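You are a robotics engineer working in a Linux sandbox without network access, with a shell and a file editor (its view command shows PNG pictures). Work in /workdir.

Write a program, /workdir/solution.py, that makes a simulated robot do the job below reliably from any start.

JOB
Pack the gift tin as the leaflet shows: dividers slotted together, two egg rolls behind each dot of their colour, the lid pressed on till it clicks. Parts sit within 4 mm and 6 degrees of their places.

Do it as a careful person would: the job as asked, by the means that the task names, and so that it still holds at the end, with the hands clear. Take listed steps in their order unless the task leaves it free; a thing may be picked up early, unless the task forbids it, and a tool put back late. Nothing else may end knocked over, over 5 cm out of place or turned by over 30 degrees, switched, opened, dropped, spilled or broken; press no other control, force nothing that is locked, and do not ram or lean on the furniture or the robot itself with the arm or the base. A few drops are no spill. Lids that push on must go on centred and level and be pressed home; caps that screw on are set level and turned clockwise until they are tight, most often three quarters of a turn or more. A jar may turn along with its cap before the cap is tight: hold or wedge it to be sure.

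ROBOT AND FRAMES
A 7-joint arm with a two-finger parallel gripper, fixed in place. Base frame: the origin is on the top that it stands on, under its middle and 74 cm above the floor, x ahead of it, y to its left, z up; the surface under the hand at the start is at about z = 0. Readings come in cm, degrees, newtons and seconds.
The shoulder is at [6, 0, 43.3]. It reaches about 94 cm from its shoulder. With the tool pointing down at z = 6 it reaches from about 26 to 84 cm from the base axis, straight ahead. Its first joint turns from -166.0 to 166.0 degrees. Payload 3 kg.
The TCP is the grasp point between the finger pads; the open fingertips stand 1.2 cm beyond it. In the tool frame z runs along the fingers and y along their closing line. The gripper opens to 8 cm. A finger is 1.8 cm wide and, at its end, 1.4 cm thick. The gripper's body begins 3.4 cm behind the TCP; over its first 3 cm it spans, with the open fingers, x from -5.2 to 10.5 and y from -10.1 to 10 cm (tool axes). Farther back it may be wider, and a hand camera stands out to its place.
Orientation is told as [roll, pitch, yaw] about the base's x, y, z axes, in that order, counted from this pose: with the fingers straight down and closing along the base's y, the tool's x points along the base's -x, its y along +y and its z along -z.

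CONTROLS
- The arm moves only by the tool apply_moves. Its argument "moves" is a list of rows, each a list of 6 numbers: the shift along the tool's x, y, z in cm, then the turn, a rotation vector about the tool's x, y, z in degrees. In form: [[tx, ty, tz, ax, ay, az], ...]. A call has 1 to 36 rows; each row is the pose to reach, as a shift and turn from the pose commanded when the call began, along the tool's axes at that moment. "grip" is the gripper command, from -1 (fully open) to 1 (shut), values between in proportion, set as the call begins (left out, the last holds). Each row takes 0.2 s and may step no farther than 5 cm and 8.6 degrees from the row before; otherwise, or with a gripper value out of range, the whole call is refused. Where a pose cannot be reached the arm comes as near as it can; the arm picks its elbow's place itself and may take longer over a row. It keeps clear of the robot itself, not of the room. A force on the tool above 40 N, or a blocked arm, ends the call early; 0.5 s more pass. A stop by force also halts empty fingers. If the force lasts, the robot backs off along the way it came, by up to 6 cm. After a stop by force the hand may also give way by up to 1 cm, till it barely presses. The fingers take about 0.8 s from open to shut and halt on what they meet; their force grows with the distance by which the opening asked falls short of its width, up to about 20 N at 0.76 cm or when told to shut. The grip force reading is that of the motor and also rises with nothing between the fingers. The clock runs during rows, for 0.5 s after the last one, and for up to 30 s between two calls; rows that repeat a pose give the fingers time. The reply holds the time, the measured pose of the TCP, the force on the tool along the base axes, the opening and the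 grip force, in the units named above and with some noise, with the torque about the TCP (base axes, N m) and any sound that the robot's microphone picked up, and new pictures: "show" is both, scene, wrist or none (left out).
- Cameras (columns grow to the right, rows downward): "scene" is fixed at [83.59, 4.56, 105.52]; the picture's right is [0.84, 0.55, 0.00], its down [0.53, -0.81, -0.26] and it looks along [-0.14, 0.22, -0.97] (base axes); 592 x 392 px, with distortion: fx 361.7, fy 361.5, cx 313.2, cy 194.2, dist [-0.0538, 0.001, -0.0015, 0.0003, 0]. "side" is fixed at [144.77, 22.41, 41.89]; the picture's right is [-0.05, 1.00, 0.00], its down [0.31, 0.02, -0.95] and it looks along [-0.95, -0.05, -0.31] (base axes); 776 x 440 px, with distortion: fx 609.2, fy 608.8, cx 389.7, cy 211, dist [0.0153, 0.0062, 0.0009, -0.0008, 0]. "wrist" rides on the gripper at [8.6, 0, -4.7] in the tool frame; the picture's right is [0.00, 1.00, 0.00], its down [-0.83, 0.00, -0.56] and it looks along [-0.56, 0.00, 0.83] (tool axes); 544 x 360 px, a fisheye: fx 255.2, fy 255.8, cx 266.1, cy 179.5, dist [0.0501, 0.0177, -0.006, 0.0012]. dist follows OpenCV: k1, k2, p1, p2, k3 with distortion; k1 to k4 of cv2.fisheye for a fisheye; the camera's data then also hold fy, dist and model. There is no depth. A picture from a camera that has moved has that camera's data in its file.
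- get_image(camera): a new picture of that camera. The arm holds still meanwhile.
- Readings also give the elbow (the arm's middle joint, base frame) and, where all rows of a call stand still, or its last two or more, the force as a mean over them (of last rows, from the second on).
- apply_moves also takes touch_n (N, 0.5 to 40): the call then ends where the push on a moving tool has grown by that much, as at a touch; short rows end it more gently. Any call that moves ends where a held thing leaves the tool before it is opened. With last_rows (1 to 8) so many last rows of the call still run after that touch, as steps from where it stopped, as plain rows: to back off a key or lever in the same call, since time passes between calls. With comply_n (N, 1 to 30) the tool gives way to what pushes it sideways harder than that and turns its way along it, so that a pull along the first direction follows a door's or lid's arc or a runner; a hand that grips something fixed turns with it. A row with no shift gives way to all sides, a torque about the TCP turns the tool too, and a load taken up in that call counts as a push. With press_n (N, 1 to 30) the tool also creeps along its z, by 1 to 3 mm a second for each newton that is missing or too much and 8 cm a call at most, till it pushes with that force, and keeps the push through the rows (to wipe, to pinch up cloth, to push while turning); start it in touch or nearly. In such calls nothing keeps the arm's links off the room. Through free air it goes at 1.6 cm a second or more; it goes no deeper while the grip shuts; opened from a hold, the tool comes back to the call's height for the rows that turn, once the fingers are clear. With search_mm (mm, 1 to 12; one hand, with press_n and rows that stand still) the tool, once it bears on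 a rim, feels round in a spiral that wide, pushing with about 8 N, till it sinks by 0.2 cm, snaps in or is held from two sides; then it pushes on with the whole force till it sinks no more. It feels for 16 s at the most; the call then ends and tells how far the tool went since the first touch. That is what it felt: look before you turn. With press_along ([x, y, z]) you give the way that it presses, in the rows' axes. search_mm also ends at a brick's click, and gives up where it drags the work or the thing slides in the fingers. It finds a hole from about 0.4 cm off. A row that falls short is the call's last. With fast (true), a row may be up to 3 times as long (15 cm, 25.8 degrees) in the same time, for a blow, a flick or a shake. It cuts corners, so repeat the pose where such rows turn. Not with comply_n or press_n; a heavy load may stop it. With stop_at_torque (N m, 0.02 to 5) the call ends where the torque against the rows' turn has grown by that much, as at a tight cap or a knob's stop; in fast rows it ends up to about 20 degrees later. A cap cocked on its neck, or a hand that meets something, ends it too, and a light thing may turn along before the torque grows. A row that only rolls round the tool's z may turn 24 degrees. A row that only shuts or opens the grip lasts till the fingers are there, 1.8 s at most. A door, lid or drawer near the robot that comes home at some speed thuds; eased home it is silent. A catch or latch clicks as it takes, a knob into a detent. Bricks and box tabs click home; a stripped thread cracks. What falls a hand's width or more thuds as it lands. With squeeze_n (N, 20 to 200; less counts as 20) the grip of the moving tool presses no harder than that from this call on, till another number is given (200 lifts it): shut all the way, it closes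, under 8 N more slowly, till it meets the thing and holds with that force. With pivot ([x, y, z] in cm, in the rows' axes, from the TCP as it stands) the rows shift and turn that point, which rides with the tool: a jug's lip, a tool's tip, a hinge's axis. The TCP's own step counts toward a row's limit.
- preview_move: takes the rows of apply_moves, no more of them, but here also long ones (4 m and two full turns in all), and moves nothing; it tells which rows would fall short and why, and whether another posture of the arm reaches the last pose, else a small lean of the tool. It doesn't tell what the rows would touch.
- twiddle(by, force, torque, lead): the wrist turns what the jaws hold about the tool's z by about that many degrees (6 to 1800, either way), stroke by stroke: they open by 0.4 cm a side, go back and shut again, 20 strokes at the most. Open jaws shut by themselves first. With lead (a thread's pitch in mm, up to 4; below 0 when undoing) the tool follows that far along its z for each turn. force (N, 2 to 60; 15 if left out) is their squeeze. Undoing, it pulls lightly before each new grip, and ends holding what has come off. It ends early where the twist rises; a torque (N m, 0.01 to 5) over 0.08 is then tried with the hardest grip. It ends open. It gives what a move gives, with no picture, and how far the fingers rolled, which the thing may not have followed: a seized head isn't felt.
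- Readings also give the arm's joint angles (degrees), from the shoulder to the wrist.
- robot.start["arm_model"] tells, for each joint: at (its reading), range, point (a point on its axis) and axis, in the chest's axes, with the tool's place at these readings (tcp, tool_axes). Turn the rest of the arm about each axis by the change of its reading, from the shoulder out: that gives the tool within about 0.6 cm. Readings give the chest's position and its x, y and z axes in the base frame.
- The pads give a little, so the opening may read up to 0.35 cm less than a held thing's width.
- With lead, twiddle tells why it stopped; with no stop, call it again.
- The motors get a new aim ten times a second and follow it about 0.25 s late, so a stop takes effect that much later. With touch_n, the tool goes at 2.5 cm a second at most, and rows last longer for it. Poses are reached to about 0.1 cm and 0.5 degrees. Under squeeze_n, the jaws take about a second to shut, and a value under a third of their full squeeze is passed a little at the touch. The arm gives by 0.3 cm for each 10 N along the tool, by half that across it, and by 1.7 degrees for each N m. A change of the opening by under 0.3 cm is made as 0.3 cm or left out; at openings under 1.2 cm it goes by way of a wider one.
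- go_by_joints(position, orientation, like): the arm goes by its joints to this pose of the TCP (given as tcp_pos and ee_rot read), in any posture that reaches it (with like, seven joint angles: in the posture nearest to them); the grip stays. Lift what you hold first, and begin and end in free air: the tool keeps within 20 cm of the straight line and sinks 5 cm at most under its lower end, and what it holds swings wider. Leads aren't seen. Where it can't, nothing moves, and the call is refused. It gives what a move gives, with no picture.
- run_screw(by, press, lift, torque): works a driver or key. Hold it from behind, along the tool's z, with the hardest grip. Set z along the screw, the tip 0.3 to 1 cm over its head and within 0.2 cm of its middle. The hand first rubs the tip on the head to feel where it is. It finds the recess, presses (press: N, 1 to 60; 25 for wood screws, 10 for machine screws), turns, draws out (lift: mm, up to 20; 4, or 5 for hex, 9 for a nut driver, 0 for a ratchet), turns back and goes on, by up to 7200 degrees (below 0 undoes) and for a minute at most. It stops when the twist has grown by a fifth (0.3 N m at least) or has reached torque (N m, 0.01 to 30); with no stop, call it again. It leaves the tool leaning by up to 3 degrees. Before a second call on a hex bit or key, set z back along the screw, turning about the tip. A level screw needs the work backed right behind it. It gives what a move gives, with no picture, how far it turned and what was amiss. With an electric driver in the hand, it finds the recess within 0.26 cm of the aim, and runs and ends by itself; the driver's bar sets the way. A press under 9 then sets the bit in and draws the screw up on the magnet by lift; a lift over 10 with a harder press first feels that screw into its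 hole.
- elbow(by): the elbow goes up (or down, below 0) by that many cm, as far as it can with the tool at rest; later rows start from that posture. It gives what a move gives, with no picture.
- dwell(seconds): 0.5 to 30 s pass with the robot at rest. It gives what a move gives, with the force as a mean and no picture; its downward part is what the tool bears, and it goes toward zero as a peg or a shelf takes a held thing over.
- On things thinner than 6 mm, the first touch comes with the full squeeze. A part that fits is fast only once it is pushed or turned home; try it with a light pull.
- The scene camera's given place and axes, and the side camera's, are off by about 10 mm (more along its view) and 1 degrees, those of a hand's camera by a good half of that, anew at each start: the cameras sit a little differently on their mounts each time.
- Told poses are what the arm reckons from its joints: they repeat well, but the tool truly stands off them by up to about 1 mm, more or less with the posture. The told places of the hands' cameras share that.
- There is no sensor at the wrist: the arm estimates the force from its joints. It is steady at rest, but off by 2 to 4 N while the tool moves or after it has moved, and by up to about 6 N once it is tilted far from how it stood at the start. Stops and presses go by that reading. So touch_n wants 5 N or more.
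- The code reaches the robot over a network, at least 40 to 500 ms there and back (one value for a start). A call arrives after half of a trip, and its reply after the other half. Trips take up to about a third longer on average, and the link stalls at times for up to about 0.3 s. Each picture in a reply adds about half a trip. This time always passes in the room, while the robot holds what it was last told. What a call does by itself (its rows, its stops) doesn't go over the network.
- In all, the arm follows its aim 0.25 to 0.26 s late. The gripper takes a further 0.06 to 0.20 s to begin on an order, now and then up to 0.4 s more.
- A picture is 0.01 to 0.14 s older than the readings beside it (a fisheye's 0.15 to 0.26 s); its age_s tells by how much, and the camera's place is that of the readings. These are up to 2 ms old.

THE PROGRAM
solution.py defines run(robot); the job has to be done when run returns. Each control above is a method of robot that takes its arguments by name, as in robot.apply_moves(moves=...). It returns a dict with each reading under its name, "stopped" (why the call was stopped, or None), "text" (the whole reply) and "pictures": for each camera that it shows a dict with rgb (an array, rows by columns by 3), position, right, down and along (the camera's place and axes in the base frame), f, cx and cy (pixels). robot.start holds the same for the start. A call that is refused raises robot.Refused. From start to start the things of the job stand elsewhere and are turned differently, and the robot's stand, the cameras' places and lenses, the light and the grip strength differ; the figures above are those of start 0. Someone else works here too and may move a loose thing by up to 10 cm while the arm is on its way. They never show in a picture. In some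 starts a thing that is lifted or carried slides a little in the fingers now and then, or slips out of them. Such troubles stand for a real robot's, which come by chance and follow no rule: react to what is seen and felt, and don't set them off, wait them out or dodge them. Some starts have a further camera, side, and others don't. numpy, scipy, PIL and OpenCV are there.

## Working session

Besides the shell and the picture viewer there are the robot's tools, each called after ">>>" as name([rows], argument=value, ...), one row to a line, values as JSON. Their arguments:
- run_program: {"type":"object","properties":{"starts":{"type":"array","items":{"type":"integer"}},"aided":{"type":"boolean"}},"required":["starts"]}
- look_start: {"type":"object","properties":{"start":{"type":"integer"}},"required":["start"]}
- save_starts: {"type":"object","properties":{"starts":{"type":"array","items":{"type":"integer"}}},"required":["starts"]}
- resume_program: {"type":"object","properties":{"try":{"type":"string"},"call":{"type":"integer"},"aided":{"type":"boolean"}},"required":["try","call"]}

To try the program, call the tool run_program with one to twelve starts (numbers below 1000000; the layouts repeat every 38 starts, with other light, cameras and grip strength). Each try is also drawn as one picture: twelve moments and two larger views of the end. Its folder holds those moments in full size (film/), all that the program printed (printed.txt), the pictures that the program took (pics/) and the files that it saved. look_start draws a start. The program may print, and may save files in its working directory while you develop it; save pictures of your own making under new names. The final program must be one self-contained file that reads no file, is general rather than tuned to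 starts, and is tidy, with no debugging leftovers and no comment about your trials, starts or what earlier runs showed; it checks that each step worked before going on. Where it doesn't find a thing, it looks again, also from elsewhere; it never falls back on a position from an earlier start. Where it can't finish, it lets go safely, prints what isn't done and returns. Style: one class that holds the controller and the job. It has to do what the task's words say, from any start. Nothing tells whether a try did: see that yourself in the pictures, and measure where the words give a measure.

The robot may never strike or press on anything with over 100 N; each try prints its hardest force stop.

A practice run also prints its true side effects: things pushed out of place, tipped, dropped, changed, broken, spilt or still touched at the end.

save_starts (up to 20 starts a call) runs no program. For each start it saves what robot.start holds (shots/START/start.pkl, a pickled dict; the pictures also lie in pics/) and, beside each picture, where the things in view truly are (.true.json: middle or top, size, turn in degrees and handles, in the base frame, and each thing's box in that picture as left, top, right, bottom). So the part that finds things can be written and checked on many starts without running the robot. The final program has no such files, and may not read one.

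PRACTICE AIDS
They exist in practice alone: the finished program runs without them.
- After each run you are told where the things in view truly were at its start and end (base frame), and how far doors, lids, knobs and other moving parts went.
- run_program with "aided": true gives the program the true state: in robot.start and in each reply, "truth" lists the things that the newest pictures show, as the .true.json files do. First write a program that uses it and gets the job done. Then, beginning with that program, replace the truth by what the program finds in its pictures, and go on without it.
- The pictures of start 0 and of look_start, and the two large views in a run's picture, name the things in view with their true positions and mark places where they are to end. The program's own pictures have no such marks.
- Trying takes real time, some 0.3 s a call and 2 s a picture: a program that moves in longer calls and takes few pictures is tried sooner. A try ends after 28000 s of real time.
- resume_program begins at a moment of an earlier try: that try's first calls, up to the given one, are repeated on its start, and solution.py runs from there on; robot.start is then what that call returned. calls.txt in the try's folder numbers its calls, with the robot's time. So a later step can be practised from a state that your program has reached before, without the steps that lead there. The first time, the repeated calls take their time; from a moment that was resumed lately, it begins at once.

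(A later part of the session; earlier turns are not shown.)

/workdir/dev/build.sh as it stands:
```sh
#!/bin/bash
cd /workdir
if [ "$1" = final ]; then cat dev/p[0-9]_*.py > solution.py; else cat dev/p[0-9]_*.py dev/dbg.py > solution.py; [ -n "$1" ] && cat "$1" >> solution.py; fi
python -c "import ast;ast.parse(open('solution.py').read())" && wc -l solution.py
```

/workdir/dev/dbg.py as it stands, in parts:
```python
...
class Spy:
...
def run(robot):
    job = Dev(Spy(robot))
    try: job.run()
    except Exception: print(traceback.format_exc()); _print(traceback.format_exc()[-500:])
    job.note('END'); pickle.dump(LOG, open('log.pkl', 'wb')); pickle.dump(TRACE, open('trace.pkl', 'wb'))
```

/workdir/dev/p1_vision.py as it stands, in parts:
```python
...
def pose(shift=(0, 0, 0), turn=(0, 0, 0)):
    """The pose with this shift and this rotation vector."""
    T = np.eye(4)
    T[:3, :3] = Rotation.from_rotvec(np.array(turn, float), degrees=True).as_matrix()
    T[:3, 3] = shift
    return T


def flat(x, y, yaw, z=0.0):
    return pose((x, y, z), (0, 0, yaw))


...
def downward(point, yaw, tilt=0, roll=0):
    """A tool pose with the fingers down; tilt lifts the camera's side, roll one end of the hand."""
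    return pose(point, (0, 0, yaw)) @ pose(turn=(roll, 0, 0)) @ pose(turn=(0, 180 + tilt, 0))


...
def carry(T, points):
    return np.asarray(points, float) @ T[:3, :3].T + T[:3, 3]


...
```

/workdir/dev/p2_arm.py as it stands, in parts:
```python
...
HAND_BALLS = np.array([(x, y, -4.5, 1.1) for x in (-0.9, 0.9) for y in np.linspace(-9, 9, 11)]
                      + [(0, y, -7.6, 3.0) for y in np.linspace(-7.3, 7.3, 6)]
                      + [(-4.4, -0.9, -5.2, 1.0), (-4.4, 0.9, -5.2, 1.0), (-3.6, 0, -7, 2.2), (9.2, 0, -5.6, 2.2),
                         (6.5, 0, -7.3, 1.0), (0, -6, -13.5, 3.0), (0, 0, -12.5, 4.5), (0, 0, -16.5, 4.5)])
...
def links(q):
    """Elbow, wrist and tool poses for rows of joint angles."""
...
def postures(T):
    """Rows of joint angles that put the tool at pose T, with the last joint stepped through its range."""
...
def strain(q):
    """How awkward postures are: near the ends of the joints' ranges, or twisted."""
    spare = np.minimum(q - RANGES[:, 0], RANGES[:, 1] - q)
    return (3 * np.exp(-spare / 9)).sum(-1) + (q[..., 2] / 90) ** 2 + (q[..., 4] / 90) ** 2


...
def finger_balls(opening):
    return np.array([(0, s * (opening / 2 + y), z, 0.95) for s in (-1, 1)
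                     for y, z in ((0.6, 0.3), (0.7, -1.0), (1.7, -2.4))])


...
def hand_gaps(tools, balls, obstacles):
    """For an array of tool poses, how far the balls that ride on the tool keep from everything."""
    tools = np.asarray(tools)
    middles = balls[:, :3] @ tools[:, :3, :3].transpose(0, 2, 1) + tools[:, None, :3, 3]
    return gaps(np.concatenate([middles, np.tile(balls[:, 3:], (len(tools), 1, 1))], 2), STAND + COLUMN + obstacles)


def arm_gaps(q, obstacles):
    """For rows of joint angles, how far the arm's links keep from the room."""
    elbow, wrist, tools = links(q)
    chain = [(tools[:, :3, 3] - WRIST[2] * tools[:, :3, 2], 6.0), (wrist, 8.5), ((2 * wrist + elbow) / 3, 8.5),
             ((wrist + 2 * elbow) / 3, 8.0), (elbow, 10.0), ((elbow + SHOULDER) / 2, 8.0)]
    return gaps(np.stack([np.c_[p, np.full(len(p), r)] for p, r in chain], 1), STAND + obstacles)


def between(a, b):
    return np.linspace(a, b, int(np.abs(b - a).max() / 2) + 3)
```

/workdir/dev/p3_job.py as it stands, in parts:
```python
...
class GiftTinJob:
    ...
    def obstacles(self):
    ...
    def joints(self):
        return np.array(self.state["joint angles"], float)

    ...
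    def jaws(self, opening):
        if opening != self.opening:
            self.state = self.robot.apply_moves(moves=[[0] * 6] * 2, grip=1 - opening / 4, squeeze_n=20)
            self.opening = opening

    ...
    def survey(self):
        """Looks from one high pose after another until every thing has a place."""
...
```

```bash
cd /workdir && sed -n 1,290p dev/p3_job.py
```

```text
# ---------------------------------------------------------------- the job

# Jaw openings: on the way to a part, holding it, letting go of it.
JAWS = {"long": (1.8, 0, 1.3), "short": (1.8, 0, 1.3), "roll": (3.4, 1.6, 3.0), "lid": (8, 0, 8)}
# How far a thing may be expected to stand off: shifts along its axes, then turns about them.
ON_TABLE = (0.8, 0.8, 0.08, 0.15, 0.15, 3)
IN_FINGERS = (0.5, 0.2, 0.6, 1.0, 6, 1.0)
CARRY_HEIGHT = 12.5


class Stuck(Exception):
    """The job cannot go on."""


class GiftTinJob:
    def __init__(self, robot):
        self.robot, self.state = robot, robot.start
        self.lens = np.eye(4)    # the hand camera's true place, from its told one
        self.tie = np.eye(4)     # the tool's pose as the hand camera reckons it, from its told one
        self.opening = self.state["grip_width"]
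        self.places = {}         # tin, rack, block, lid, leaflet
        self.ruled_out = []      # spots that only looked like a thing from afar
        self.dots = []
        self.parts = [dict(kind="short" if k else "long", flavour=None, on="rack", at=slot)
                      for k, slot in enumerate(RACK_SLOTS)]
        self.parts += [dict(kind="roll", flavour=None, on="block", at=hole) for hole in HOLES]
        self.parts += [dict(kind="lid", flavour=None, on="lid", at=np.eye(4))]

    # ------------------------------------------------------------ what is where

    def where(self, part):
        return (self.hand() if part["on"] == "hand" else self.places[part["on"]]) @ part["at"]

    def parts_on(self, name, but=None):
        return [part for part in self.parts if part["on"] == name and part is not but]

    def model(self, name, but=None):
        """A thing's solids in its own frame, with the parts that it holds."""
        solids = {"tin": tin_model, "rack": rack_model, "block": block_model, "leaflet": leaflet_model,
                  "lid": list, "hand": lambda: finger_model(self.state["grip_width"])}[name]()
        if name == "tin":
            solids += dots_model(self.dots)
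        for part in self.parts_on(name, but):
            solids += placed(part["at"], part_model(part["kind"], part["flavour"]))
        return solids

    def obstacles(self):
        shapes = {"tin": [(10.3, 4.2, (0, 4)), (6.8, 2.75, (0, RIM)), (200, (36, 60), (0, 150))],
                  "rack": [(8, (-3.5, 10.4), (0, 3.4))], "block": [(12, 5.3, (0, 4))], "lid": [],
                  "leaflet": [(21, (14, 17), (0, 25))]}
        found = [obstacle(T, *shape) for name, T in self.places.items() for shape in shapes[name]]
        if "leaflet" in self.places:
            found.append(obstacle(self.places["leaflet"] @ LEAFLET_FACE, 21, (0, 30.4), (-3, 0)))
        else:
            found.append(obstacle(pose(), 200, 200, (0, 24)))
        for part in self.parts:
            if part["on"] in self.places:
                (x, y), r = HALF[part["kind"]], 0.5 * (part["kind"] == "roll")
                found.append(obstacle(self.where(part), x - r, y - r, (r, HEIGHT[part["kind"]] - r), r))
        return found

    # ------------------------------------------------------------ moving

    def joints(self):
        return np.array(self.state["joint angles"], float)

    def told_hand(self):
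        T = pose(self.state["tcp_pos"])
        T[:3, :3] = Rotation.from_euler("xyz", self.state["ee_rot"], degrees=True).as_matrix()
        return T @ pose(turn=(0, 180, 0))

    def hand(self):
        return self.tie @ self.told_hand()

    def rows(self, goal, step=3.0, lead=(0, 0, 0)):
        """Rows that bring the tool's point lead to where it lies at goal; tiny turns are left out."""
        hand = self.hand()
        turn = six(inv(hand) @ goal)[3:]
        turn *= norm(turn) > 0.45
        shift = (carry(goal, lead) - carry(hand @ pose(turn=turn), lead)) @ hand[:3, :3]
        n = int(np.clip(np.ceil(max(norm(shift) / step, norm(turn) / 7)), 1, 35))
        return [(np.r_[shift, turn] * min(k + 1, n) / n).tolist() for k in range(n + 1)]

    def move(self, goal, step=3.0, lead=(0, 0, 0), **options):
        """Goes straight to goal; tells whether nothing stopped the arm."""
        self.state = self.robot.apply_moves(moves=self.rows(goal, step, lead), **options)
        return not self.state["stopped"]

    def settle(self, goal, lead=(0, 0, 0), within=0.05):
        """Goes to goal and corrects until the point lead is there."""
        for k in range(4):
            if not self.move(goal, 0.6 if k else 2.0, lead):
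                return False
            if norm((carry(goal, lead) - carry(self.hand(), lead))[:2]) < within:
                break
        return norm(carry(goal, lead) - carry(self.hand(), lead)) < 0.3

    def in_reach(self, *goals):
        """Whether the arm, from its present posture, can follow straight lines through these poses."""
        rows = [self.rows(goal)[-1] for goal in goals]
        return "would fall short" not in self.robot.preview_move(moves=rows)

    def jaws(self, opening):
        if opening != self.opening:
            self.state = self.robot.apply_moves(moves=[[0] * 6] * 2, grip=1 - opening / 4, squeeze_n=20)
            self.opening = opening

    def posture(self, low, high):
        """Cost and joint angles of the best posture at pose high from which the arm gets down to low."""
        a, b = postures(low), postures(high)
        if len(a) == 0 or len(b) == 0:
            return np.inf, None
        change = np.abs(b[:, None] - a).max(2)
        cost = (strain(a) + (change / 50) ** 2).min(1) + strain(b) + np.abs(b - self.joints()).max(1) / 150
        for k in np.argsort(cost)[:40:4]:
            if arm_gaps([b[k], a[change[k].argmin()]], self.obstacles()).min() > 1.0:
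                return cost[k], b[k]
        return np.inf, None

    def route(self, goal):
        """Postures that lead to the posture goal clear of everything, or None."""
        obstacles = self.obstacles()
        balls = [HAND_BALLS, finger_balls(self.opening)]
        for part in self.parts_on("hand"):
            balls.append(np.c_[carry(part["at"], part_balls(part["kind"])[:, :3]), part_balls(part["kind"])[:, 3]])

        def gap(q):
            return np.minimum(hand_gaps(links(q)[2], np.vstack(balls), obstacles), arm_gaps(q, obstacles))

        def detours(q):
            T = links(q)[2][0]
            outward = unit((T[:3, 3] - SHOULDER) * (1, 1, 0))
            found = [(0, [])]
            for up, out in ((6, 0), (5, 10), (14, 0), (14, -10), (20, 12), (26, 0)):
                near = postures(pose(outward * out + (0, 0, up)) @ T)
                if len(near):
                    found.append((np.hypot(up, out) + 4, [near[norm(near - q, axis=1).argmin()]]))
            return found

        start = self.joints()
        ends = gap([start, goal])
        pairs = sorted(itertools.product(detours(start), detours(goal)), key=lambda p: p[0][0] + p[1][0])
        for (_, first), (_, last) in pairs:
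            stops = [start, *first, *last, goal]
            path = np.vstack([between(a, b) for a, b in zip(stops, stops[1:])])
            points = links(path)[2][:, :3, 3]
            gone = np.r_[0, np.cumsum(norm(np.diff(points, axis=0), axis=1))]
            needed = np.minimum(2.0, np.minimum(ends[0] + gone / 12, ends[1] + (gone[-1] - gone) / 12) - 0.4)
            if (gap(path) > needed).all():
                return stops[1:]
        return None

    def swing(self, goal):
        """Goes by the joints to the posture goal, in pieces that keep near their straight lines."""
        start = self.joints()
        tools = links(between(start, goal))[2]
        points = tools[:, :3, 3]
        bulge = norm(points - np.linspace(points[0], points[-1], len(points)), axis=1).max()
        if bulge > 14 or points[:, 2].min() < min(points[0, 2], points[-1, 2]) - 3.5:
            return self.swing((start + goal) / 2) and self.swing(goal)
        turn = Rotation.from_matrix((tools[-1] @ pose(turn=(0, 180, 0)))[:3, :3]).as_euler("xyz", degrees=True)
        try:
            self.state = self.robot.go_by_joints(position=points[-1].tolist(), orientation=turn.tolist(),
                                                 like=goal.tolist())
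        except self.robot.Refused:
            return False
        return not self.state["stopped"] and norm(self.state["tcp_pos"] - points[-1]) < 1.0

    def travel(self, goal):
        stops = self.route(goal)
        return stops is not None and all(self.swing(q) for q in stops)

    # ------------------------------------------------------------ looking

    def view(self, picture):
        told = frame(picture["right"], picture["down"], picture["along"], picture["position"])
        return dict(picture, rgb=np.asarray(picture["rgb"], np.float32), told=told, camera=told, hidden=[])

    def look(self):
        """A picture from the hand camera, taken at rest."""
        self.state = self.robot.apply_moves(moves=[[0] * 6], show="wrist")
        view = self.view(self.state["pictures"]["wrist"])
        self.tie = view["told"] @ inv(MOUNT) @ inv(self.told_hand())
        return dict(view, camera=view["told"] @ self.lens, hidden=placed(self.hand(), self.model("hand")))

    def look_at(self, point, yaws, distance, tilts=(0, 12, 25), aside=0.0):
        """A picture of a point from the handiest of these directions; None if there is none."""
        back = -carry(MOUNT, (aside, 0, distance))
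        tools = [downward(point, yaw, tilt) @ pose(back) for yaw in yaws for tilt in tilts]
        room = hand_gaps(tools, np.vstack([HAND_BALLS, finger_balls(self.opening)]), self.obstacles())
        ways = [self.posture(T, T) for T, gap in zip(tools, room) if gap > 3]
        for cost, q in sorted(ways, key=lambda way: way[0])[:4]:
            if q is not None and self.travel(q):
                return self.look()
        return None

    def spot(self, view):
        """Notes the rough places of the things that are still missing and that this picture shows."""
        eye = view["camera"][:3, 3]
        span = max(0.13 * eye[2], 8)
        ticks = np.arange(-40, 111, 2 * span), np.arange(-110, 111, 2 * span)
        spots = [p for p in itertools.product(*ticks) if norm(p) < 100 + span and norm(p - eye[:2]) < 1.3 * eye[2]]
        for name, least, z, turn in (("block", 0.68, 4, 180), ("rack", 0.76, 3, 360), ("tin", 0.55, 4, 180),
                                     ("leaflet", 0.56, 8, 360), ("lid", 0.55, 4, 180)):
            if name in self.places or {"leaflet": "tin", "lid": "leaflet"}.get(name, name) not in [*self.places, name]:
                continue
            if name == "leaflet":
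                sides = [self.places["tin"] @ flat(0, 0, a) @ flat(x, 21, 0) for a in (0, 180) for x in (-11, 11)]
                tiles = [(T[:2, 3], heading(T) + np.arange(-24, 25, 8)) for T in sides]
                found = scan(view, self.model(name), tiles, 12, 1.0, z)
            else:
                found = scan(view, self.model(name), [(p, np.arange(0, turn, 15)) for p in spots], span, 0.5, z)
            for likeness, T in found:
                taken = [P for other, P in self.places.items() if other != "leaflet"]
                taken += [P for other, P in self.ruled_out if other == name]
                printed = name == "lid" and np.isfinite(cast(
                    placed(self.places["leaflet"], leaflet_model()), eye, unit(carry(T, [(0, 0, z)]) - eye))[1][0])
                if likeness > least and not printed and all(norm((P - T)[:2, 3]) > 7 for P in taken):
                    self.places[name] = T
                    break

    def survey(self):
        """Looks from one high pose after another until every thing has a place."""
        for azimuth in (None, 20, 75, -35, 50, -10, 105, -70):
            if len(self.places) == 5:
                return
            if azimuth is not None:
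                point = carry(flat(SHOULDER[0], 0, azimuth), (45, 0, 0))
                view = self.look_at(point, [azimuth], 56, (12, 20))
                if view is None:
                    continue
            self.spot(self.view(self.robot.get_image(camera="scene")["pictures"]["scene"]))
            if azimuth is not None:
                self.spot(view)
        if len(self.places) < 5:
            raise Stuck("not found: " + ", ".join({"tin", "rack", "block", "lid", "leaflet"} - set(self.places)))

    def track(self, name, view, span=0.0):
        """Measures a thing's pose anew in a hand camera's picture; tells whether it was found."""
        solids, T = self.model(name), self.places[name]
        if span:
            yaws = heading(T) + np.arange(0, 360 if name == "rack" else 180, 10) - 90
            likeness, T = search(view, solids, T[:2, 3], span, yaws)
            _, T = search(view, solids, T[:2, 3], 1.5, heading(T) + np.arange(-6, 7, 3), 0.4)
        T, share = fit(view, solids, T, ON_TABLE, others=view["hidden"])
        if share < 0.45:
            return False
        self.places[name] = T if name == "tin" else flat(T[0, 3], T[1, 3], heading(T), T[2, 3])
        return True

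    def inspect(self, name):
        """Finds a thing from near by, where it was last seen or, failing that, anywhere; gives the picture."""
        for _ in range(4):
            self.survey()
            point = carry(self.places[name], (0, 3.5 * (name == "rack"), 4))
            yaws = np.arange(0, 360, 30)
            for distance in (27, 34):
                view = self.look_at(point, yaws, distance, (-10, 0, 12, 25))
                if view and self.track(name, view, 12):
                    return view
                yaws = heading(self.hand()) + np.array([-90, -60, 0, 60, 90])
            self.ruled_out.append((name, self.places.pop(name)))
        raise Stuck(f"the {name} was not found")

    def calibrate(self):
        """Looks at the tin from all round; from that, finds it and how the hand camera sits on its mount."""
        for _ in range(3):
            self.survey()
            views, matches, tin = [], [], self.places["tin"]
            for yaw, tilt, aside in ((0, 25, 5), (90, 0, -5), (135, 15, 6), (180, 25, -5), (270, 0, 5), (315, 15, -6)):
                view = self.look_at(carry(tin, (0, 0, 5)), heading(tin) + yaw + np.array([-15, 0, 15]), 24, [tilt], aside)
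                if view is None:
                    continue
                likeness, T = search(view, tin_model(), tin[:2, 3], 6, heading(tin) + np.arange(-12, 13, 3), 0.4)
                T, share = fit(view, tin_model(), T, (1, 1, 1, 1, 1, 3), (7, 4, 2), view["hidden"])
                if likeness > 0.55 and share > 0.45:
                    tin = flat(T[0, 3], T[1, 3], heading(T))
                    views.append(view)
                    matches.append(match_edges(view, tin_model(), T, 2, view["hidden"]))
                elif not views:
                    break
            if len(views) >= 4:
                break
            self.ruled_out.append(("tin", self.places.pop("tin")))
            self.places.pop("leaflet")
        else:
            raise Stuck("the tin was not found")

        def tin_poses(x):
            return [pose(slack) @ tin @ flat(*x[6:9]) for slack in x[9:].reshape(-1, 3)]
```

```bash
cd /workdir && sed -n 290,560p dev/p3_job.py
```

```text
            return [pose(slack) @ tin @ flat(*x[6:9]) for slack in x[9:].reshape(-1, 3)]

        x, doubt = np.zeros(9 + 3 * len(views)), np.r_[[1.5] * 6, 2, 2, 3, [0.03] * 3 * len(views)]
        for scale in (30, 4, 1, 0.8):
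            x = solve(lambda v: np.concatenate([misses(view, match, T, view["told"] @ pose(v[:3], v[3:6]))
                                                for view, match, T in zip(views, matches, tin_poses(v))]),
                      np.concatenate([match[3] for match in matches]), doubt, x, scale)
            self.lens = pose(x[:3], x[3:6])
            views = [dict(view, camera=view["told"] @ self.lens) for view in views]
            if scale == 1:
                matches = [match_edges(view, tin_model(), T, 1.5, view["hidden"]) for view, T in zip(views, tin_poses(x))]
        self.places["tin"] = tin @ flat(*x[6:9])
        return views

    def read_dots(self, views):
        """Finds the tin's front and the flavour of each dot on it."""
        readings = []
        for view, turn in itertools.product(views, (0, 180)):
            T = self.places["tin"] @ flat(0, 0, turn)
            if unit(carry(inv(T), view["camera"][:3, 3]) - DOTS[2])[1] < -0.25:
                patch = [(u, 0, v) for u in (-0.3, 0, 0.3) for v in (-0.3, 0, 0.3)]
                colours = np.median(sample(view, carry(T, DOTS[:, None] + patch)), 1)
                if np.isfinite(colours).all():
                    readings.append((*name_flavours(colours), T))
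        if not readings or min(r[1] for r in readings) > 0.3:
            raise Stuck("the dots on the tin could not be read")
        self.dots, _, self.places["tin"] = min(readings, key=lambda r: r[1])

    def ring_colours(self, view, rolls):
        t = np.arange(24) * np.pi / 12
        ring = np.stack([0.76 * np.cos(t), 0.76 * np.sin(t), 0 * t + HEIGHT["roll"]], 1)
        return np.percentile(sample(view, np.array([carry(self.where(roll), ring) for roll in rolls])), 65, axis=1)

    def read_rolls(self):
        rolls = self.parts_on("block")
        for _ in range(3):
            colours = self.ring_colours(self.inspect("block"), rolls)
            if np.isfinite(colours).all():
                flavours, misfit = name_flavours(colours)
                if misfit < 0.35:
                    for roll, flavour in zip(rolls, flavours):
                        roll["flavour"] = flavour
                    return
        raise Stuck("the rolls' flavours could not be told")

    def track_leaflet(self, views):
        for view in views:
            T = self.places["leaflet"]
            likeness, T = search(view, leaflet_model(), T[:2, 3], 10, heading(T) + np.arange(-20, 21, 4), 0.8, 6)
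            T, share = fit(view, leaflet_model(), T, (1, 1, 0.05, 0.1, 0.1, 3), (8, 4, 3), view["hidden"])
            if likeness > 0.5:
                self.places["leaflet"] = T
                return

    # ------------------------------------------------------------ taking and setting parts

    def grasps(self, kind):
        """Pairs of a cost and a tool pose in the part's frame."""
        if kind == "roll":
            return [(abs(tilt) / 15, downward((0, 0, 8.0), yaw, tilt))
                    for yaw in range(0, 360, 15) for tilt in (0, 12, 22, 30, 38, 46)]
        if kind == "lid":
            return [(abs(tilt) / 8 + abs(x) / 2 + abs(z - 2.9) + abs(roll) / 2, downward((x, 0, z), yaw, tilt, roll))
                    for yaw in (0, 180) for tilt in (0, 12) for x in (-3.5, -2, 0, 2, 3.5) for z in (2.9, 3.6)
                    for roll in (-14, -7, 0, 7, 14)]
        tilts = (0, 10, 18) if kind == "long" else (-10, 0, 12, 22, 30, 36, 42, 48, 55, 65)
        return [(abs(tilt) / 25 + 3 * (z - 7.1), downward((0, 0, z), yaw, tilt))
                for yaw in (0, 180) for tilt in tilts for z in (7.1, 7.5, 7.9)]

    def seat_options(self, kind, seat):
        """The ways in which a part may stand in its seat."""
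        turns = {"roll": range(0, 360, 15), "lid": (0,)}.get(kind, (0, 180))
        return [seat @ flat(0, 0, turn) for turn in turns]

    def release_lift(self, kind, grasp):
        """How far over its seat a part is let go, so that the fingertips keep above what is in the tin."""
        if kind in ("long", "lid"):
            return 0.0
        dip = 1.2 * abs(grasp[2, 2]) + 0.9 * abs(grasp[2, 0])
        return HEIGHT[kind] + 0.25 + dip - grasp[2, 3]

    def ways(self, lows, lifts, costs, fingers):
        """Of these tool poses, those that can be reached from above: index and posture over it, best first."""
        obstacles = self.obstacles()
        found = []
        for k, (low, lift) in enumerate(zip(lows, lifts)):
            column = [raised(low, z) for z in np.linspace(0, lift, 4)]
            gap = hand_gaps(column, HAND_BALLS, obstacles).min()
            if gap > 0.2 and (fingers is None or hand_gaps(column, finger_balls(fingers), obstacles).min() > 0.1):
                a, b = postures(low), postures(column[-1])
                if len(a) and len(b):
                    extra = costs[k] + 4 * max(1.2 - gap, 0)
                    found.append((extra + strain(a).min() + (strain(b) + np.abs(b - self.joints()).max(1) / 150).min(),
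                                  k, column[-1]))
        for _, k, high in sorted(found, key=lambda way: way[0]):
            q = self.posture(lows[k], high)[1]
            if q is not None:
                yield k, q

    def ways_in(self, kind, grasp, seat):
        """Ways to bring a part, held by this grasp, to its seat: its pose there and the posture over it."""
        seats, lift = self.seat_options(kind, seat), self.release_lift(kind, grasp)
        lows = [raised(self.places["tin"] @ S @ grasp, lift) for S in seats]
        for k, q in self.ways(lows, [CARRY_HEIGHT - seat[2, 3] - lift] * len(lows), [0] * len(lows), None):
            yield seats[k], q

    def take(self, part, seat):
        """Takes a part from its place and lifts it; tells whether it is in the fingers."""
        kind, name = part["kind"], part["on"]
        costs, grasps = zip(*self.grasps(kind))
        source, lift = self.where(part), CARRY_HEIGHT - 1.5 - part["at"][2, 3]
        self.jaws(JAWS[kind][0])
        ways = self.ways([source @ G for G in grasps], [lift] * len(grasps), costs, self.opening)
        for k, q in itertools.islice(((k, q) for k, q in ways if next(self.ways_in(kind, grasps[k], seat), None)), 10):
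            grasp = grasps[k]
            if self.travel(q) and self.in_reach(source @ grasp, raised(source @ grasp, lift)):
                break
        else:
            raise Stuck(f"no way to reach the {kind} part")
        view = self.look()
        if not self.track(name, view) or norm((self.where(part) - source)[:2, 3]) > 1.0:
            if not self.track(name, view, 12):
                self.inspect(name)
            return False
        goal = self.where(part) @ grasp
        if not (self.settle(raised(goal, HEIGHT[kind] - grasp[2, 3] + 2.2), within=0.1)
                and self.move(goal, 0.5, touch_n=8) and self.settle(goal)):
            self.move(raised(self.hand(), lift))
            return False
        at = inv(self.hand()) @ self.where(part)
        self.jaws(JAWS[kind][1])
        if kind == "roll":
            at = at @ flat(0, 0, heading(inv(self.where(part)) @ self.hand() @ pose(turn=(0, 180, 0))))
        across = six(frame(np.cross((0, np.sign(at[1, 1]), 0), at[:3, 2]), (0, np.sign(at[1, 1]), 0),
                           at[:3, 2] * (1, 0, 1), at[:3, 3] * (1, 0, 1)))
        home = dict(part)
        part.update(on="hand", at=pose(across[:3], across[3:]))
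        self.move(raised(self.hand(), 3.5), 0.5)
        self.move(raised(self.hand(), lift - 3.5), 1.5)
        if self.holding(kind):
            return True
        part.update(home)
        return False

    def holding(self, kind):
        least, most = {"roll": (1.66, 2.2), "lid": (5.3, 6.2)}.get(kind, (0.06, 0.45))
        return least < self.state["grip_width"] < most

    def in_hand(self, part, view):
        """Measures how a part sits in the fingers; gives the share of its edges that agree."""
        kind = part["kind"]
        grip = pose((0, 0, HEIGHT[kind] - 1.0))
        others = placed(self.hand(), self.model("hand", part)) + placed(self.places["tin"], self.model("tin"))
        doubt = IN_FINGERS if kind in ("roll", "lid") else (0.02, 0.2, 0.02, 1.0, 0.2, 1.0)
        T, share = fit(view, placed(inv(grip), part_model(kind, part["flavour"])), self.where(part) @ grip,
                       doubt, others=others)
        if share > 0.35:
            part["at"] = inv(self.hand()) @ T @ inv(grip)
        return share

    def put(self, part, seat):
        """Carries the held part to the tin and lowers it into its seat."""
        kind = part["kind"]
        for S, q in itertools.islice(self.ways_in(kind, inv(part["at"]), seat), 6):
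            low = raised(self.places["tin"] @ S @ inv(part["at"]), self.release_lift(kind, inv(part["at"])))
            if self.travel(q) and self.in_reach(low):
                break
        else:
            raise Stuck(f"no way to bring the {kind} part to the tin")
        view = self.look()
        self.track("tin", view)
        self.in_hand(part, view)
        grasp, lead = inv(part["at"]), part["at"][:3, 3]
        goal = self.places["tin"] @ S @ grasp
        mouth = {"long": RIM, "short": 9.2}.get(kind, 10.0) - seat[2, 3]
        last = self.release_lift(kind, grasp)
        self.settle(raised(goal, mouth + 0.6), lead)
        for height in (mouth - 0.6, mouth - 2, (mouth - 2 + last) / 2, last):
            if not self.move(raised(goal, height), 0.4, lead, touch_n=7):
                break
        self.jaws(JAWS[kind][2])
        part.update(on="tin", at=S)
        self.move(raised(self.hand(), CARRY_HEIGHT - seat[2, 3] - last - 2), 2.0)

    def seated(self, part):
        """How far a part stands over its seat, judged from a picture; None where it isn't seen there."""
        kind = part["kind"]
        tin = self.places["tin"]
        if kind in ("long", "short"):
            view = self.look_at(carry(tin @ part["at"], (0, 0, 7)), heading(tin) + np.array([45, 135, 225, 315]), 20)
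        else:
            view = self.look()
        self.track("tin", view)
        others = view["hidden"] + placed(self.places["tin"], self.model("tin", part))
        top = pose((0, 0, HEIGHT[kind]))
        solids = placed(inv(top), part_model(kind, part["flavour"]))
        play = 0.15 if kind == "roll" else 0.04
        fits = [fit(view, solids, raised(self.where(part) @ top, z), (play, play, 1, 1, 1, 1), (4, 2), others)
                for z in (0, 0.7, 1.4, 2.1)]
        T, share = max(fits, key=lambda found: found[1])
        return (T[2, 3] - (self.where(part) @ top)[2, 3]) if share > 0.35 else None

    def press(self, point, force):
        """Presses down on a point with the shut fingertips; gives the height at which they stopped."""
        self.jaws(0)
        lows = [downward(point + (0, 0, 1.2), heading(self.places["tin"]) + yaw) for yaw in range(0, 360, 45)]
        for k, q in itertools.islice(self.ways(lows, [5] * len(lows), [0] * len(lows), None), 4):
            if self.travel(q) and self.in_reach(lows[k]):
                self.look()
                self.settle(raised(lows[k], 2.5), within=0.1)
                self.move(raised(lows[k], -1.2), 0.2, touch_n=force)
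                height = self.hand()[2, 3] - 1.2
                self.move(raised(lows[k], 6), 2.0)
                return height
        raise Stuck("no way to press on the tin")

    def pack(self, part, seat):
        for _ in range(5):
            if self.take(part, seat):
                break
        else:
            raise Stuck(f"the {part['kind']} part could not be taken")
        self.put(part, seat)
        if part["kind"] == "lid":
            self.press(carry(self.where(part), (0, 0, HEIGHT["lid"])), 32)
        self.seated(part)

    def work(self):
        views = self.calibrate()
        self.read_dots(views)
        self.track_leaflet(views)
        self.inspect("rack")
        long, *shorts = self.parts_on("rack")
        self.pack(long, flat(0, 0, 0, FLOOR))
        shorts.sort(key=lambda part: -norm((self.where(part)[:3, 3] - SHOULDER)[:2]))
        for k, part in enumerate(shorts):
            self.pack(part, flat((k - 1.5) * PITCH, 0, 90, FLOOR))
        self.read_rolls()
        for flavour in FLAVOURS:
            x = (self.dots.index(flavour) - 2) * 2.63
            for y, part in zip((1.3, -1.3), [p for p in self.parts_on("block") if p["flavour"] == flavour]):
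                self.pack(part, flat(x, y, 0, FLOOR))
        view = self.inspect("lid")
        self.track_leaflet([view])
        lid = self.places["lid"]
        band = np.array([(x, y, HEIGHT["lid"]) for x in np.linspace(-4.8, 4.8, 40) for y in np.linspace(0.2, 1.3, 6)])
        bright = [np.nanmean(sample(view, carry(lid @ flat(0, 0, a), band[None]))) for a in (0, 180)]
        self.places["lid"] = lid @ flat(0, 0, 180 * int(np.argmax(bright)))
        self.pack(self.parts[-1], flat(0, 0, 0, 6.2))

    def run(self):
        try:
            self.work()
        except Stuck as trouble:
            print("Not done:", trouble)


def run(robot):
    GiftTinJob(robot).run()
```

```bash
cd /workdir && for r in 30 24 9 1 27 11; do echo "== $r"; grep -n -B3 -A1 REFUSED runs/008_start$r/log.txt | cut -c1-200 | head -24; done; cat dev/x1.py; cat dev/t9.py
```

```text
== 30
115-  #93 apply t164 [-0.61 -0.   -3.45  0.    0.    0.  ] p[21.67  9.18 11.9 ] F[-0.5  1.   0.3] w0.14/17.7   
116-  #94 apply t166 [-1.08 -0.01 -6.21 -0.   -0.    0.  ] p[21.63  9.15 18.24] F[-0.7  0.6 -0.4] w0.14/17.7   
117-[#94 t166] taken True w 0.14 17.7 tilt -10 [ 14.  10.  36. 162. 148. -21.  -3.]
118:  #95 REFUSED go_by_joints it found no way there; nothing moved
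119-Not done: no way to bring the short part to the tin
== 24
117-  #95 apply t158 [-0.6   0.01 -3.45  0.   -0.    0.  ] p[23.09 11.35 11.8 ] F[ 1.5  0.9 -0.1] w0.18/16.7   
118-  #96 apply t160 [-1.08  0.01 -6.21  0.   -0.    0.  ] p[23.11 11.36 18.08] F[-0.8 -0.7  0.5] w0.18/16.8   
119-[#96 t160] taken True w 0.18 16.8 tilt -10 [ 23.  12.  30. 159. 145. -22. -10.]
120:  #97 REFUSED go_by_joints it found no way there; nothing moved
121-Not done: no way to bring the short part to the tin
== 9
144-[#114 t218] seated -0.0 [0.67, 0.67, 0.67, 0.18, 0.13] true-belief [-0.08  0.12  0.12] dyaw -0.0 tilt 0(0.2)
145-[#114 t218] TAKE short None [24.62  9.81  1.25]
146-  #115 apply t220 [0 0 0 0 0 0] p[54.25 26.68 20.46] F[-0.3 -4.1 -1.9] w1.77/0.1   
147:  #116 REFUSED go_by_joints it found no way there; nothing moved
148-  #117 go_by t225 [ 28.  10.  20. 159. 146. -21. -19.] p[24.57  9.76 18.17] F[ 1.7 -2.   1.3] w1.77/0.0   
--
158-  #127 apply t241 [-0.61 -0.   -3.45 -0.    0.   -0.  ] p[24.64  9.75 11.81] F[ 1.7 -2.  -1.1] w0.18/19.1   
159-  #128 apply t243 [-1.09 -0.01 -6.21 -0.    0.   -0.  ] p[24.55  9.67 18.12] F[ 1.3 -0.8 -0.8] w0.18/19.2   
160-[#128 t243] taken True w 0.18 19.2 tilt -10 [ 21.  11.  27. 160. 143. -21. -16.]
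161:  #129 REFUSED go_by_joints it found no way there; nothing moved
162-  #130 go_by t246 [ 51.  -1.  -8. 157. 163. -30. -42.] p[24.58  9.76 24.12] F[ 1.6 -2.  -1.6] w0.18/19.4   
163-  #130 posture differs [ 73.  -2. -30. 158. 161. -31. -41.] [ 51.  -1.  -8. 157. 163. -30. -42.]
164:  #131 REFUSED go_by_joints it found no way there; nothing moved
165-Not done: no way to bring the short part to the tin
== 1
155-  #128 apply t192 [-0.61  0.   -3.45  0.    0.    0.  ] p[18.71 15.87 11.83] F[-0.6 -0.2 -1.4] w0.15/25.7   
156-  #129 apply t194 [-1.1   0.01 -6.2   0.    0.    0.  ] p[18.67 15.83 18.1 ] F[-1.  -0.7 -1.5] w0.15/25.7   
157-[#129 t194] taken True w 0.15 25.7 tilt -10 [ 39.  12.  31. 159. 145. -22.  -7.]
158:  #130 REFUSED go_by_joints it found no way there; nothing moved
159:  #131 REFUSED go_by_joints it found no way there; nothing moved
160-Not done: no way to bring the short part to the tin
== 27
1-[#1 t0] spot radial {'block': [18.0, -34.0, 79.0], 'rack': [38.0, 17.0, -131.0], 'tin': [31.0, -7.0, 45.0], 'leaflet': [50.0, -21.0, -135.0], 'lid': [52.0, 4.0, 71.0]} 12s
2-  #2 go_by t14 [-25.  -2.  12. 159. -24.  44. -23.] p[ 35.61 -10.57  20.76] F[ 0.8 -0.7  0. ] w8.00/0.1   
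3-  #3 apply t14 [0 0 0 0 0 0] p[ 35.62 -10.58  20.74] F[ 1.6 -1.2 -0.2] w8.00/0.0   
4:  #4 REFUSED go_by_joints it found no way there; nothing moved
5:  #5 REFUSED go_by_joints it found no way there; nothing moved
6-  #6 go_by t18 [  30.   18.  -71.  154. -139.  -26.  -19.] p[ 28.49 -13.11  20.1 ] F[ 1.2  1.2 -0.5] w8.00/0.1   
--
36-  #29 apply t59 [ 0.01 -0.   -3.5   0.    0.   -0.  ] p[44.24 11.26 11.82] F[ 1.5  0.1 -2. ] w0.17/21.1   
37-  #30 apply t61 [ 0.02 -0.01 -6.3   0.    0.   -0.  ] p[44.21 11.23 18.14] F[ 2.2 -0.4 -0.2] w0.17/21.0   
38-[#30 t61] taken True w 0.17 21.0 tilt 0 [  4.   8.  11. 156.  -6.  16. -27.]
39:  #31 REFUSED go_by_joints it found no way there; nothing moved
40:  #32 REFUSED go_by_joints it found no way there; nothing moved
41-Not done: no way to bring the long part to the tin
== 11
306-[#247 t386] TAKE roll cocoa [25.09 -0.08  0.8 ]
307-  #248 apply t388 [0 0 0 0 0 0] p[27.94 39.64 18.36] F[ 1.3  1.2 -2.4] w3.39/0.1   
308-  #249 go_by t391 [-20.  33.  47. 154. -34.  58.   8.] p[21.94 12.41 11.73] F[ 0.4  1.  -2.3] w3.39/0.0   
309:  #250 REFUSED go_by_joints it found no way there; nothing moved
310-  #251 go_by t392 [-30.  17.  63. 159. -18.  63.  -3.] p[21.96 12.42 17.77] F[ 1.4 -0.3 -3.7] w3.39/0.1   
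311:  #252 REFUSED go_by_joints it found no way there; nothing moved
312:  #253 REFUSED go_by_joints it found no way there; nothing moved
313:  #254 REFUSED go_by_joints it found no way there; nothing moved
314:  #255 REFUSED go_by_joints it found no way there; nothing moved
315-  #256 go_by t396 [-15.  -2.  -5. 168.  31.  57.  10.] p[25.09 -0.09 19.02] F[ 0.3  0.2 -0.1] w3.39/0.1   
VERB = False
class Dev2(Dev):
    def grip(s, w, n=1, **k):
        t = s.state['clock']
        s.state = s.robot.apply_moves(moves=[[0] * 6] * n, grip=1 - w / 4, **k); s.opening = w; s.dt = s.state['clock'] - t
        return '%.2f/%.1f' % (s.state['grip_width'], s.state['gripper_force'])
    def work(s):
        rng = np.random.default_rng(1)
        views = s.calibrate(); s.read_dots(views); s.track_leaflet(views); s.inspect('rack'); s.read_rolls()
        rolls = s.parts_on('block')
        for w0 in (0, 1.0, 5, 6): print('   air', w0, ' '.join((s.grip(w0), s.grip(3.4), s.grip(1.9))[2] for _ in range(7)))
        for i, part in enumerate(rolls):
            costs, grasps = zip(*s.grasps('roll')); src = s.where(part); s.grip(3.4)
            for k, q in s.ways([src @ G for G in grasps], [10] * len(grasps), costs, 3.4):
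                if s.travel(q): break
            s.track('block', s.look()); goal = s.where(part) @ grasps[k]
            out = []
            for rep in range(5):
                s.move(raised(goal, 3.0)); s.grip(8); s.grip(1.9); r = s.state['grip_width']; s.grip(3.4)
                s.move(goal @ pose((0, rng.uniform(-0.07, 0.07), 0)))
                a = s.grip(r + 0.11); s.grip(2.4); b = s.grip(r + 0.01); dt = s.dt
                out.append('%.2f:%s,%s,%.1fs' % (r, a, b, dt)); s.grip(3.4)
            print('   on', i, ' '.join(out))
            s.move(raised(s.hand(), 10))
Dev = Dev2
from util import *
class R: pass
def mkjob(s):
    r=R(); r.start=start(s); j=GiftTinJob(r); j.places=dict(LAY[s]); j.state=dict(j.state); return j
def sim(s):
    j=mkjob(s); out=[]; t=time.time()
    def go(q):
        st=j.route(q)
        if st is None: return None
        j.state['joint angles']=q; T=links(q)[2][0]; j.state['tcp_pos']=T[:3,3]; j.state['ee_rot']=Rotation.from_matrix((T@pose(turn=(0,180,0)))[:3,:3]).as_euler('xyz',degrees=True); return len(st)
    long,*shorts=j.parts_on('rack'); shorts.sort(key=lambda part: -norm((j.where(part)[:3, 3] - SHOULDER)[:2]))
    seq=[(long,flat(0,0,0,FLOOR))]+[(p,flat((k-1.5)*PITCH,0,90,FLOOR)) for k,p in enumerate(shorts)]
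    for p,f in zip(j.parts_on('block'),ARR): p['flavour']=f
    for i,f in enumerate(FLAVOURS):
        seq+=[(p,flat((i-2)*2.63,y,0,FLOOR)) for y,p in zip((1.3,-1.3),[p for p in j.parts if p['flavour']==f])]
    seq.append((j.parts[-1],flat(0,0,0,6.2)))
    for part,seat in seq:
        kind=part['kind']; costs,grasps=zip(*j.grasps(kind)); source,lift=j.where(part),CARRY_HEIGHT-1.5-part['at'][2,3]; j.opening=JAWS[kind][0]
        for k,q in j.ways([source@G for G in grasps],[lift]*len(grasps),costs,j.opening):
            if next(j.ways_in(kind,grasps[k],seat),None) and (n:=go(q)): break
        else: out.append(kind+':FAIL'); part.update(on='tin',at=seat); continue
        G=grasps[k]; gap=hand_gaps([source@G],HAND_BALLS,j.obstacles())[0]; st=max(strain(q),strain(postures(source@G)).min())
        at=inv(G)
        if kind=='roll': at=at@flat(0,0,heading(G@pose(turn=(0,180,0))))
        part.update(on='hand',at=at); j.opening=JAWS[kind][1]
        for S,q in j.ways_in(kind,inv(at),seat):
            if (m:=go(q)): break
        else: out.append(kind+':NOPUT'); part.update(on='tin',at=seat); continue
        part.update(on='tin',at=S); tilt=np.degrees(np.arcsin(G[2,0]))
        if abs(tilt)>1 or gap<1 or st>1.5 or n+m>2 or strain(q)>1.5 or kind=='lid': out.append('%s t%.0f g%.1f s%.1f/%.1f n%d%d'%(kind[0]+kind[1],tilt,gap,st,strain(q),n,m)+(' x%.0f z%.1f r%.0f'%(G[0,3],G[2,3],np.degrees(np.arcsin(G[2,1]))) if kind=='lid' else ''))
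    print(s,'%.0fs'%(time.time()-t),' | '.join(out),flush=True)
if __name__=='__main__':
    for s in range(int(sys.argv[1]),38,2): sim(s)
```

```bash
cd /workdir && cat > dev/x2.py <<'EOF'
VERB = False
class Dev2(Dev):
    def raw(s, goal, tag):
        start = s.joints(); T = links(goal)[2][0]
        turn = Rotation.from_matrix((T @ pose(turn=(0, 180, 0)))[:3, :3]).as_euler("xyz", degrees=True)
        try:
            s.state = s.robot.go_by_joints(position=T[:3, 3].tolist(), orientation=turn.tolist(), like=goal.tolist()); r = s.joints(); txt = s.state['stopped']
        except s.robot.Refused as e: r = None; txt = str(e)
        s.rec.append((tag, start, goal, r, txt)); return r is not None
    def work(s):
        rng = np.random.default_rng(1); s.rec = []
        s.survey(); s.jaws(1.8); balls = np.vstack([HAND_BALLS, finger_balls(1.8)]); ob = s.obstacles()
        n = 0
        while len(s.rec) < 500:
            r, az = rng.choice([rng.uniform(20, 30), rng.uniform(25, 60)]), rng.uniform(-60, 90)
            T = downward(carry(flat(0, 0, az), (r, 0, rng.uniform(17, 26))), rng.uniform(0, 360), rng.choice([-10, 0, 0, 12, 30]))
            Q = postures(T)
            if not len(Q): continue
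            q = Q[np.argmin(strain(Q) + rng.uniform(0, 1.5, len(Q)))]
            path = between(s.joints(), q); tools = links(path)[2]
            if np.minimum(hand_gaps(tools, balls, ob), arm_gaps(path, ob)).min() < 1.5: continue
            start = s.joints()
            if not s.raw(q, 'whole'):
                for f in np.linspace(0, 1, 7)[1:]:
                    if not s.raw(start + (q - start) * f, 'step'): break
        pickle.dump(s.rec, open('rec.pkl', 'wb'))
Dev = Dev2
EOF
dev/build.sh dev/x2.py
```

```text
1135 solution.py
```

>>> run_program(starts=[30], aided=true)

```text
start 30: the simulator could not run this start; take another
```

```bash
cd /workdir && ls -t runs | head -3; ls runs/$(ls -t runs | head -1); tail -5 runs/$(ls -t runs | head -1)/log.txt; free -m
```

```text
016_start30
015_start36
015_start25
log.txt
pics
printed.txt
solution.py
  #80 REFUSED go_by_joints it found no way there; nothing moved
  #86 REFUSED go_by_joints it found no way there; nothing moved
  #89 REFUSED go_by_joints it found no way there; nothing moved
  #92 posture differs [ 27.   0. -15. 150.  76.  13. -29.] [ 11.   0.   2. 150.  75.  14. -29.]
  #95 REFUSED go_by_joints it found no way there; nothing moved
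               total        used        free      shared  buff/cache   available
Mem:            3984         332        3696          13         159        3652
Swap:              0           0           0
```

>>> run_program(starts=[24], aided=true)

```text
start 24: the simulator could not run this start; take another
```

```bash
cd /workdir; ls -lt --time-style=full-iso runs | head -4; ls -l --time-style=full-iso runs/016_start30 runs/017_start24; cat runs/016_start30/log.txt | cut -c1-150; echo; cat runs/017_start24/log.txt | cut -c1-150 | tail -20; ps aux --sort=-%cpu | head -5
```

```text
total 96
drwxr-xr-x 4 agent agent 4096 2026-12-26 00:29:50.084030638 +0000 017_start24
drwxr-xr-x 4 agent agent 4096 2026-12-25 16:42:12.681290665 +0000 016_start30
drwxr-xr-x 4 agent agent 4096 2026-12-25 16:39:59.281296655 +0000 015_start36
runs/016_start30:
total 68
-rw-r--r-- 1 agent agent  2322 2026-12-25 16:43:00.983443205 +0000 log.txt
drwxr-xr-x 2 agent agent  4096 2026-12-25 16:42:02.557196398 +0000 pics
-rw-r--r-- 1 agent agent     0 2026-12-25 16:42:01.341945170 +0000 printed.txt
-rw-r--r-- 1 agent agent 57754 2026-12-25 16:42:01.070218354 +0000 solution.py

runs/017_start24:
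total 68
-rw-r--r-- 1 agent agent  1521 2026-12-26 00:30:48.106992182 +0000 log.txt
drwxr-xr-x 2 agent agent  4096 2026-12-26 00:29:42.054001989 +0000 pics
-rw-r--r-- 1 agent agent     0 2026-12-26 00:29:40.974154173 +0000 printed.txt
-rw-r--r-- 1 agent agent 57754 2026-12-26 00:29:40.713819710 +0000 solution.py
[#1 t0] spot radial {'block': [72.0, 20.0, 146.0], 'rack': [23.0, 9.0, -4.0], 'tin': [47.0, 22.0, 0.0], 'leaflet': [51.0, 44.0, 4.0], 'lid': [19.0, 31
  #9 go_by t52 [ 16.   8.  44. 169. -36. -12. -28.] p[15.6  35.23 19.78] F[2.2 0.5 0.9] w1.73/0.1 the arm was blocked (arm near the robot's body); the
  #9 posture differs [  19.    2.   35.  165. -147.  -19. -137.] [ 16.   8.  44. 169. -36. -12. -28.]
  #10 go_by t53 [ 13.   8.  46. 169. -38. -12. -26.] p[15.27 35.39 20.19] F[3.8 1.5 1.1] w1.73/0.1 the arm was blocked (arm near the robot's body); th
  #10 posture differs [   2.   -3.   36.  171. -134.  -16.   43.] [ 13.   8.  46. 169. -38. -12. -26.]
  #11 REFUSED go_by_joints it found no way there; nothing moved
  #12 REFUSED go_by_joints it found no way there; nothing moved
  #13 REFUSED go_by_joints it found no way there; nothing moved
  #15 posture differs [ 55.  -0.   8. 168.  22. -16. -29.] [ 33.  -0.  29. 168.  19. -16. -27.]
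  #19 REFUSED go_by_joints it found no way there; nothing moved
  #24 REFUSED go_by_joints it found no way there; nothing moved
  #30 REFUSED go_by_joints it found no way there; nothing moved
  #32 REFUSED go_by_joints it found no way there; nothing moved
  #35 REFUSED go_by_joints it found no way there; nothing moved
  #43 REFUSED go_by_joints it found no way there; nothing moved
  #45 posture differs [-37.   3.  17. 143. -33.  15.  59.] [-27.   3.   6. 143. -32.  15.  58.]
  #49 REFUSED go_by_joints it found no way there; nothing moved
  #54 REFUSED go_by_joints it found no way there; nothing moved
  #59 REFUSED go_by_joints it found no way there; nothing moved
  #63 REFUSED go_by_joints it found no way there; nothing moved
  #68 REFUSED go_by_joints it found no way there; nothing moved
  #71 REFUSED go_by_joints it found no way there; nothing moved
  #77 REFUSED go_by_joints it found no way there; nothing moved
  #80 REFUSED go_by_joints it found no way there; nothing moved
  #86 REFUSED go_by_joints it found no way there; nothing moved
  #89 REFUSED go_by_joints it found no way there; nothing moved
  #92 posture differs [ 27.   0. -15. 150.  76.  13. -29.] [ 11.   0.   2. 150.  75.  14. -29.]
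  #95 REFUSED go_by_joints it found no way there; nothing moved

  #3 posture differs [ 127.    7.  -54.  161. -129.  -20.   52.] [ 119.    6.  -46.  161. -132.  -19.   55.]
  #11 REFUSED go_by_joints it found no way there; nothing moved
  #17 REFUSED go_by_joints it found no way there; nothing moved
  #22 REFUSED go_by_joints it found no way there; nothing moved
  #28 REFUSED go_by_joints it found no way there; nothing moved
  #30 REFUSED go_by_joints it found no way there; nothing moved
  #33 REFUSED go_by_joints it found no way there; nothing moved
  #41 REFUSED go_by_joints it found no way there; nothing moved
  #47 REFUSED go_by_joints it found no way there; nothing moved
  #52 REFUSED go_by_joints it found no way there; nothing moved
  #57 REFUSED go_by_joints it found no way there; nothing moved
  #61 REFUSED go_by_joints it found no way there; nothing moved
  #65 REFUSED go_by_joints it found no way there; nothing moved
  #68 REFUSED go_by_joints it found no way there; nothing moved
  #74 REFUSED go_by_joints it found no way there; nothing moved
  #77 REFUSED go_by_joints it found no way there; nothing moved
  #83 REFUSED go_by_joints it found no way there; nothing moved
  #86 REFUSED go_by_joints it found no way there; nothing moved
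  #89 posture differs [ 28.  -0. -15. 150.  76.  13. -29.] [ 11.  -0.   2. 150.  76.  13. -30.]
  #92 REFUSED go_by_joints it found no way there; nothing moved
USER       PID %CPU %MEM    VSZ   RSS TTY      STAT START   TIME COMMAND
root      2091  0.7  0.0      0     0 ?        I    Dec25   7:21 [kdamond.0]
root         1  0.3  0.3  65728 13124 ?        S<Ll Dec25   3:07 /process_api --firecracker-init --addr 0.0.0.0:2024 --max-ws-buffer-size 32768 --block-local-connections --log-vsock-port 5002 --control-vsock-port 5001 --listen-vsock-port 2024 --tcp-readiness-only --auth-required
root        15  0.1  0.0      0     0 ?        I    Dec25   1:35 [rcu_preempt]
```

```bash
cd /workdir && python - <<'EOF'
s=open('dev/dbg.py').read()
s=s.replace("def run(robot):\n    job = Dev(Spy(robot))","LIMIT = 700\ndef run(robot):\n    import faulthandler; faulthandler.dump_traceback_later(LIMIT, exit=True, file=open('hang.txt', 'w'))\n    job = Dev(Spy(robot))")
s=s.replace("pickle.dump(TRACE, open('trace.pkl', 'wb'))","pickle.dump(TRACE, open('trace.pkl', 'wb')); faulthandler.cancel_dump_traceback_later()")
open('dev/dbg.py','w').write(s)
s=open('dev/x2.py').read()
s=s.replace("VERB = False","VERB = False; LIMIT = 300")
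s=s.replace("        while len(s.rec) < 500:\n","        t0 = time.time()\n        for _ in range(4000):\n            if len(s.rec) > 500 or time.time() - t0 > 150: break\n")
s=s.replace("arm_gaps(path, ob)).min() < 1.5","arm_gaps(path, ob))[4:].min(initial=9) < 1.5")
open('dev/x2.py','w').write(s)
EOF
tail -8 dev/dbg.py; cat dev/x2.py | sed -n 12,30p; dev/build.sh dev/x2.py; cat > /tmp/wd.py <<'EOF'
import faulthandler; faulthandler.dump_traceback_later(1, exit=True, file=open('/tmp/hang.txt','w'))
while True: pass
EOF
timeout 10 python /tmp/wd.py; echo rc $?
```

```text
VERB = False
LIMIT = 700
def run(robot):
    import faulthandler; faulthandler.dump_traceback_later(LIMIT, exit=True, file=open('hang.txt', 'w'))
    job = Dev(Spy(robot))
    try: job.run()
    except Exception: print(traceback.format_exc()); _print(traceback.format_exc()[-500:])
    job.note('END'); pickle.dump(LOG, open('log.pkl', 'wb')); pickle.dump(TRACE, open('trace.pkl', 'wb')); faulthandler.cancel_dump_traceback_later()
        s.survey(); s.jaws(1.8); balls = np.vstack([HAND_BALLS, finger_balls(1.8)]); ob = s.obstacles()
        n = 0
        t0 = time.time()
        for _ in range(4000):
            if len(s.rec) > 500 or time.time() - t0 > 150: break
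            r, az = rng.choice([rng.uniform(20, 30), rng.uniform(25, 60)]), rng.uniform(-60, 90)
            T = downward(carry(flat(0, 0, az), (r, 0, rng.uniform(17, 26))), rng.uniform(0, 360), rng.choice([-10, 0, 0, 12, 30]))
            Q = postures(T)
            if not len(Q): continue
            q = Q[np.argmin(strain(Q) + rng.uniform(0, 1.5, len(Q)))]
            path = between(s.joints(), q); tools = links(path)[2]
            if np.minimum(hand_gaps(tools, balls, ob), arm_gaps(path, ob))[4:].min(initial=9) < 1.5: continue
            start = s.joints()
            if not s.raw(q, 'whole'):
                for f in np.linspace(0, 1, 7)[1:]:
                    if not s.raw(start + (q - start) * f, 'step'): break
        pickle.dump(s.rec, open('rec.pkl', 'wb'))
Dev = Dev2
1139 solution.py
rc 1
```

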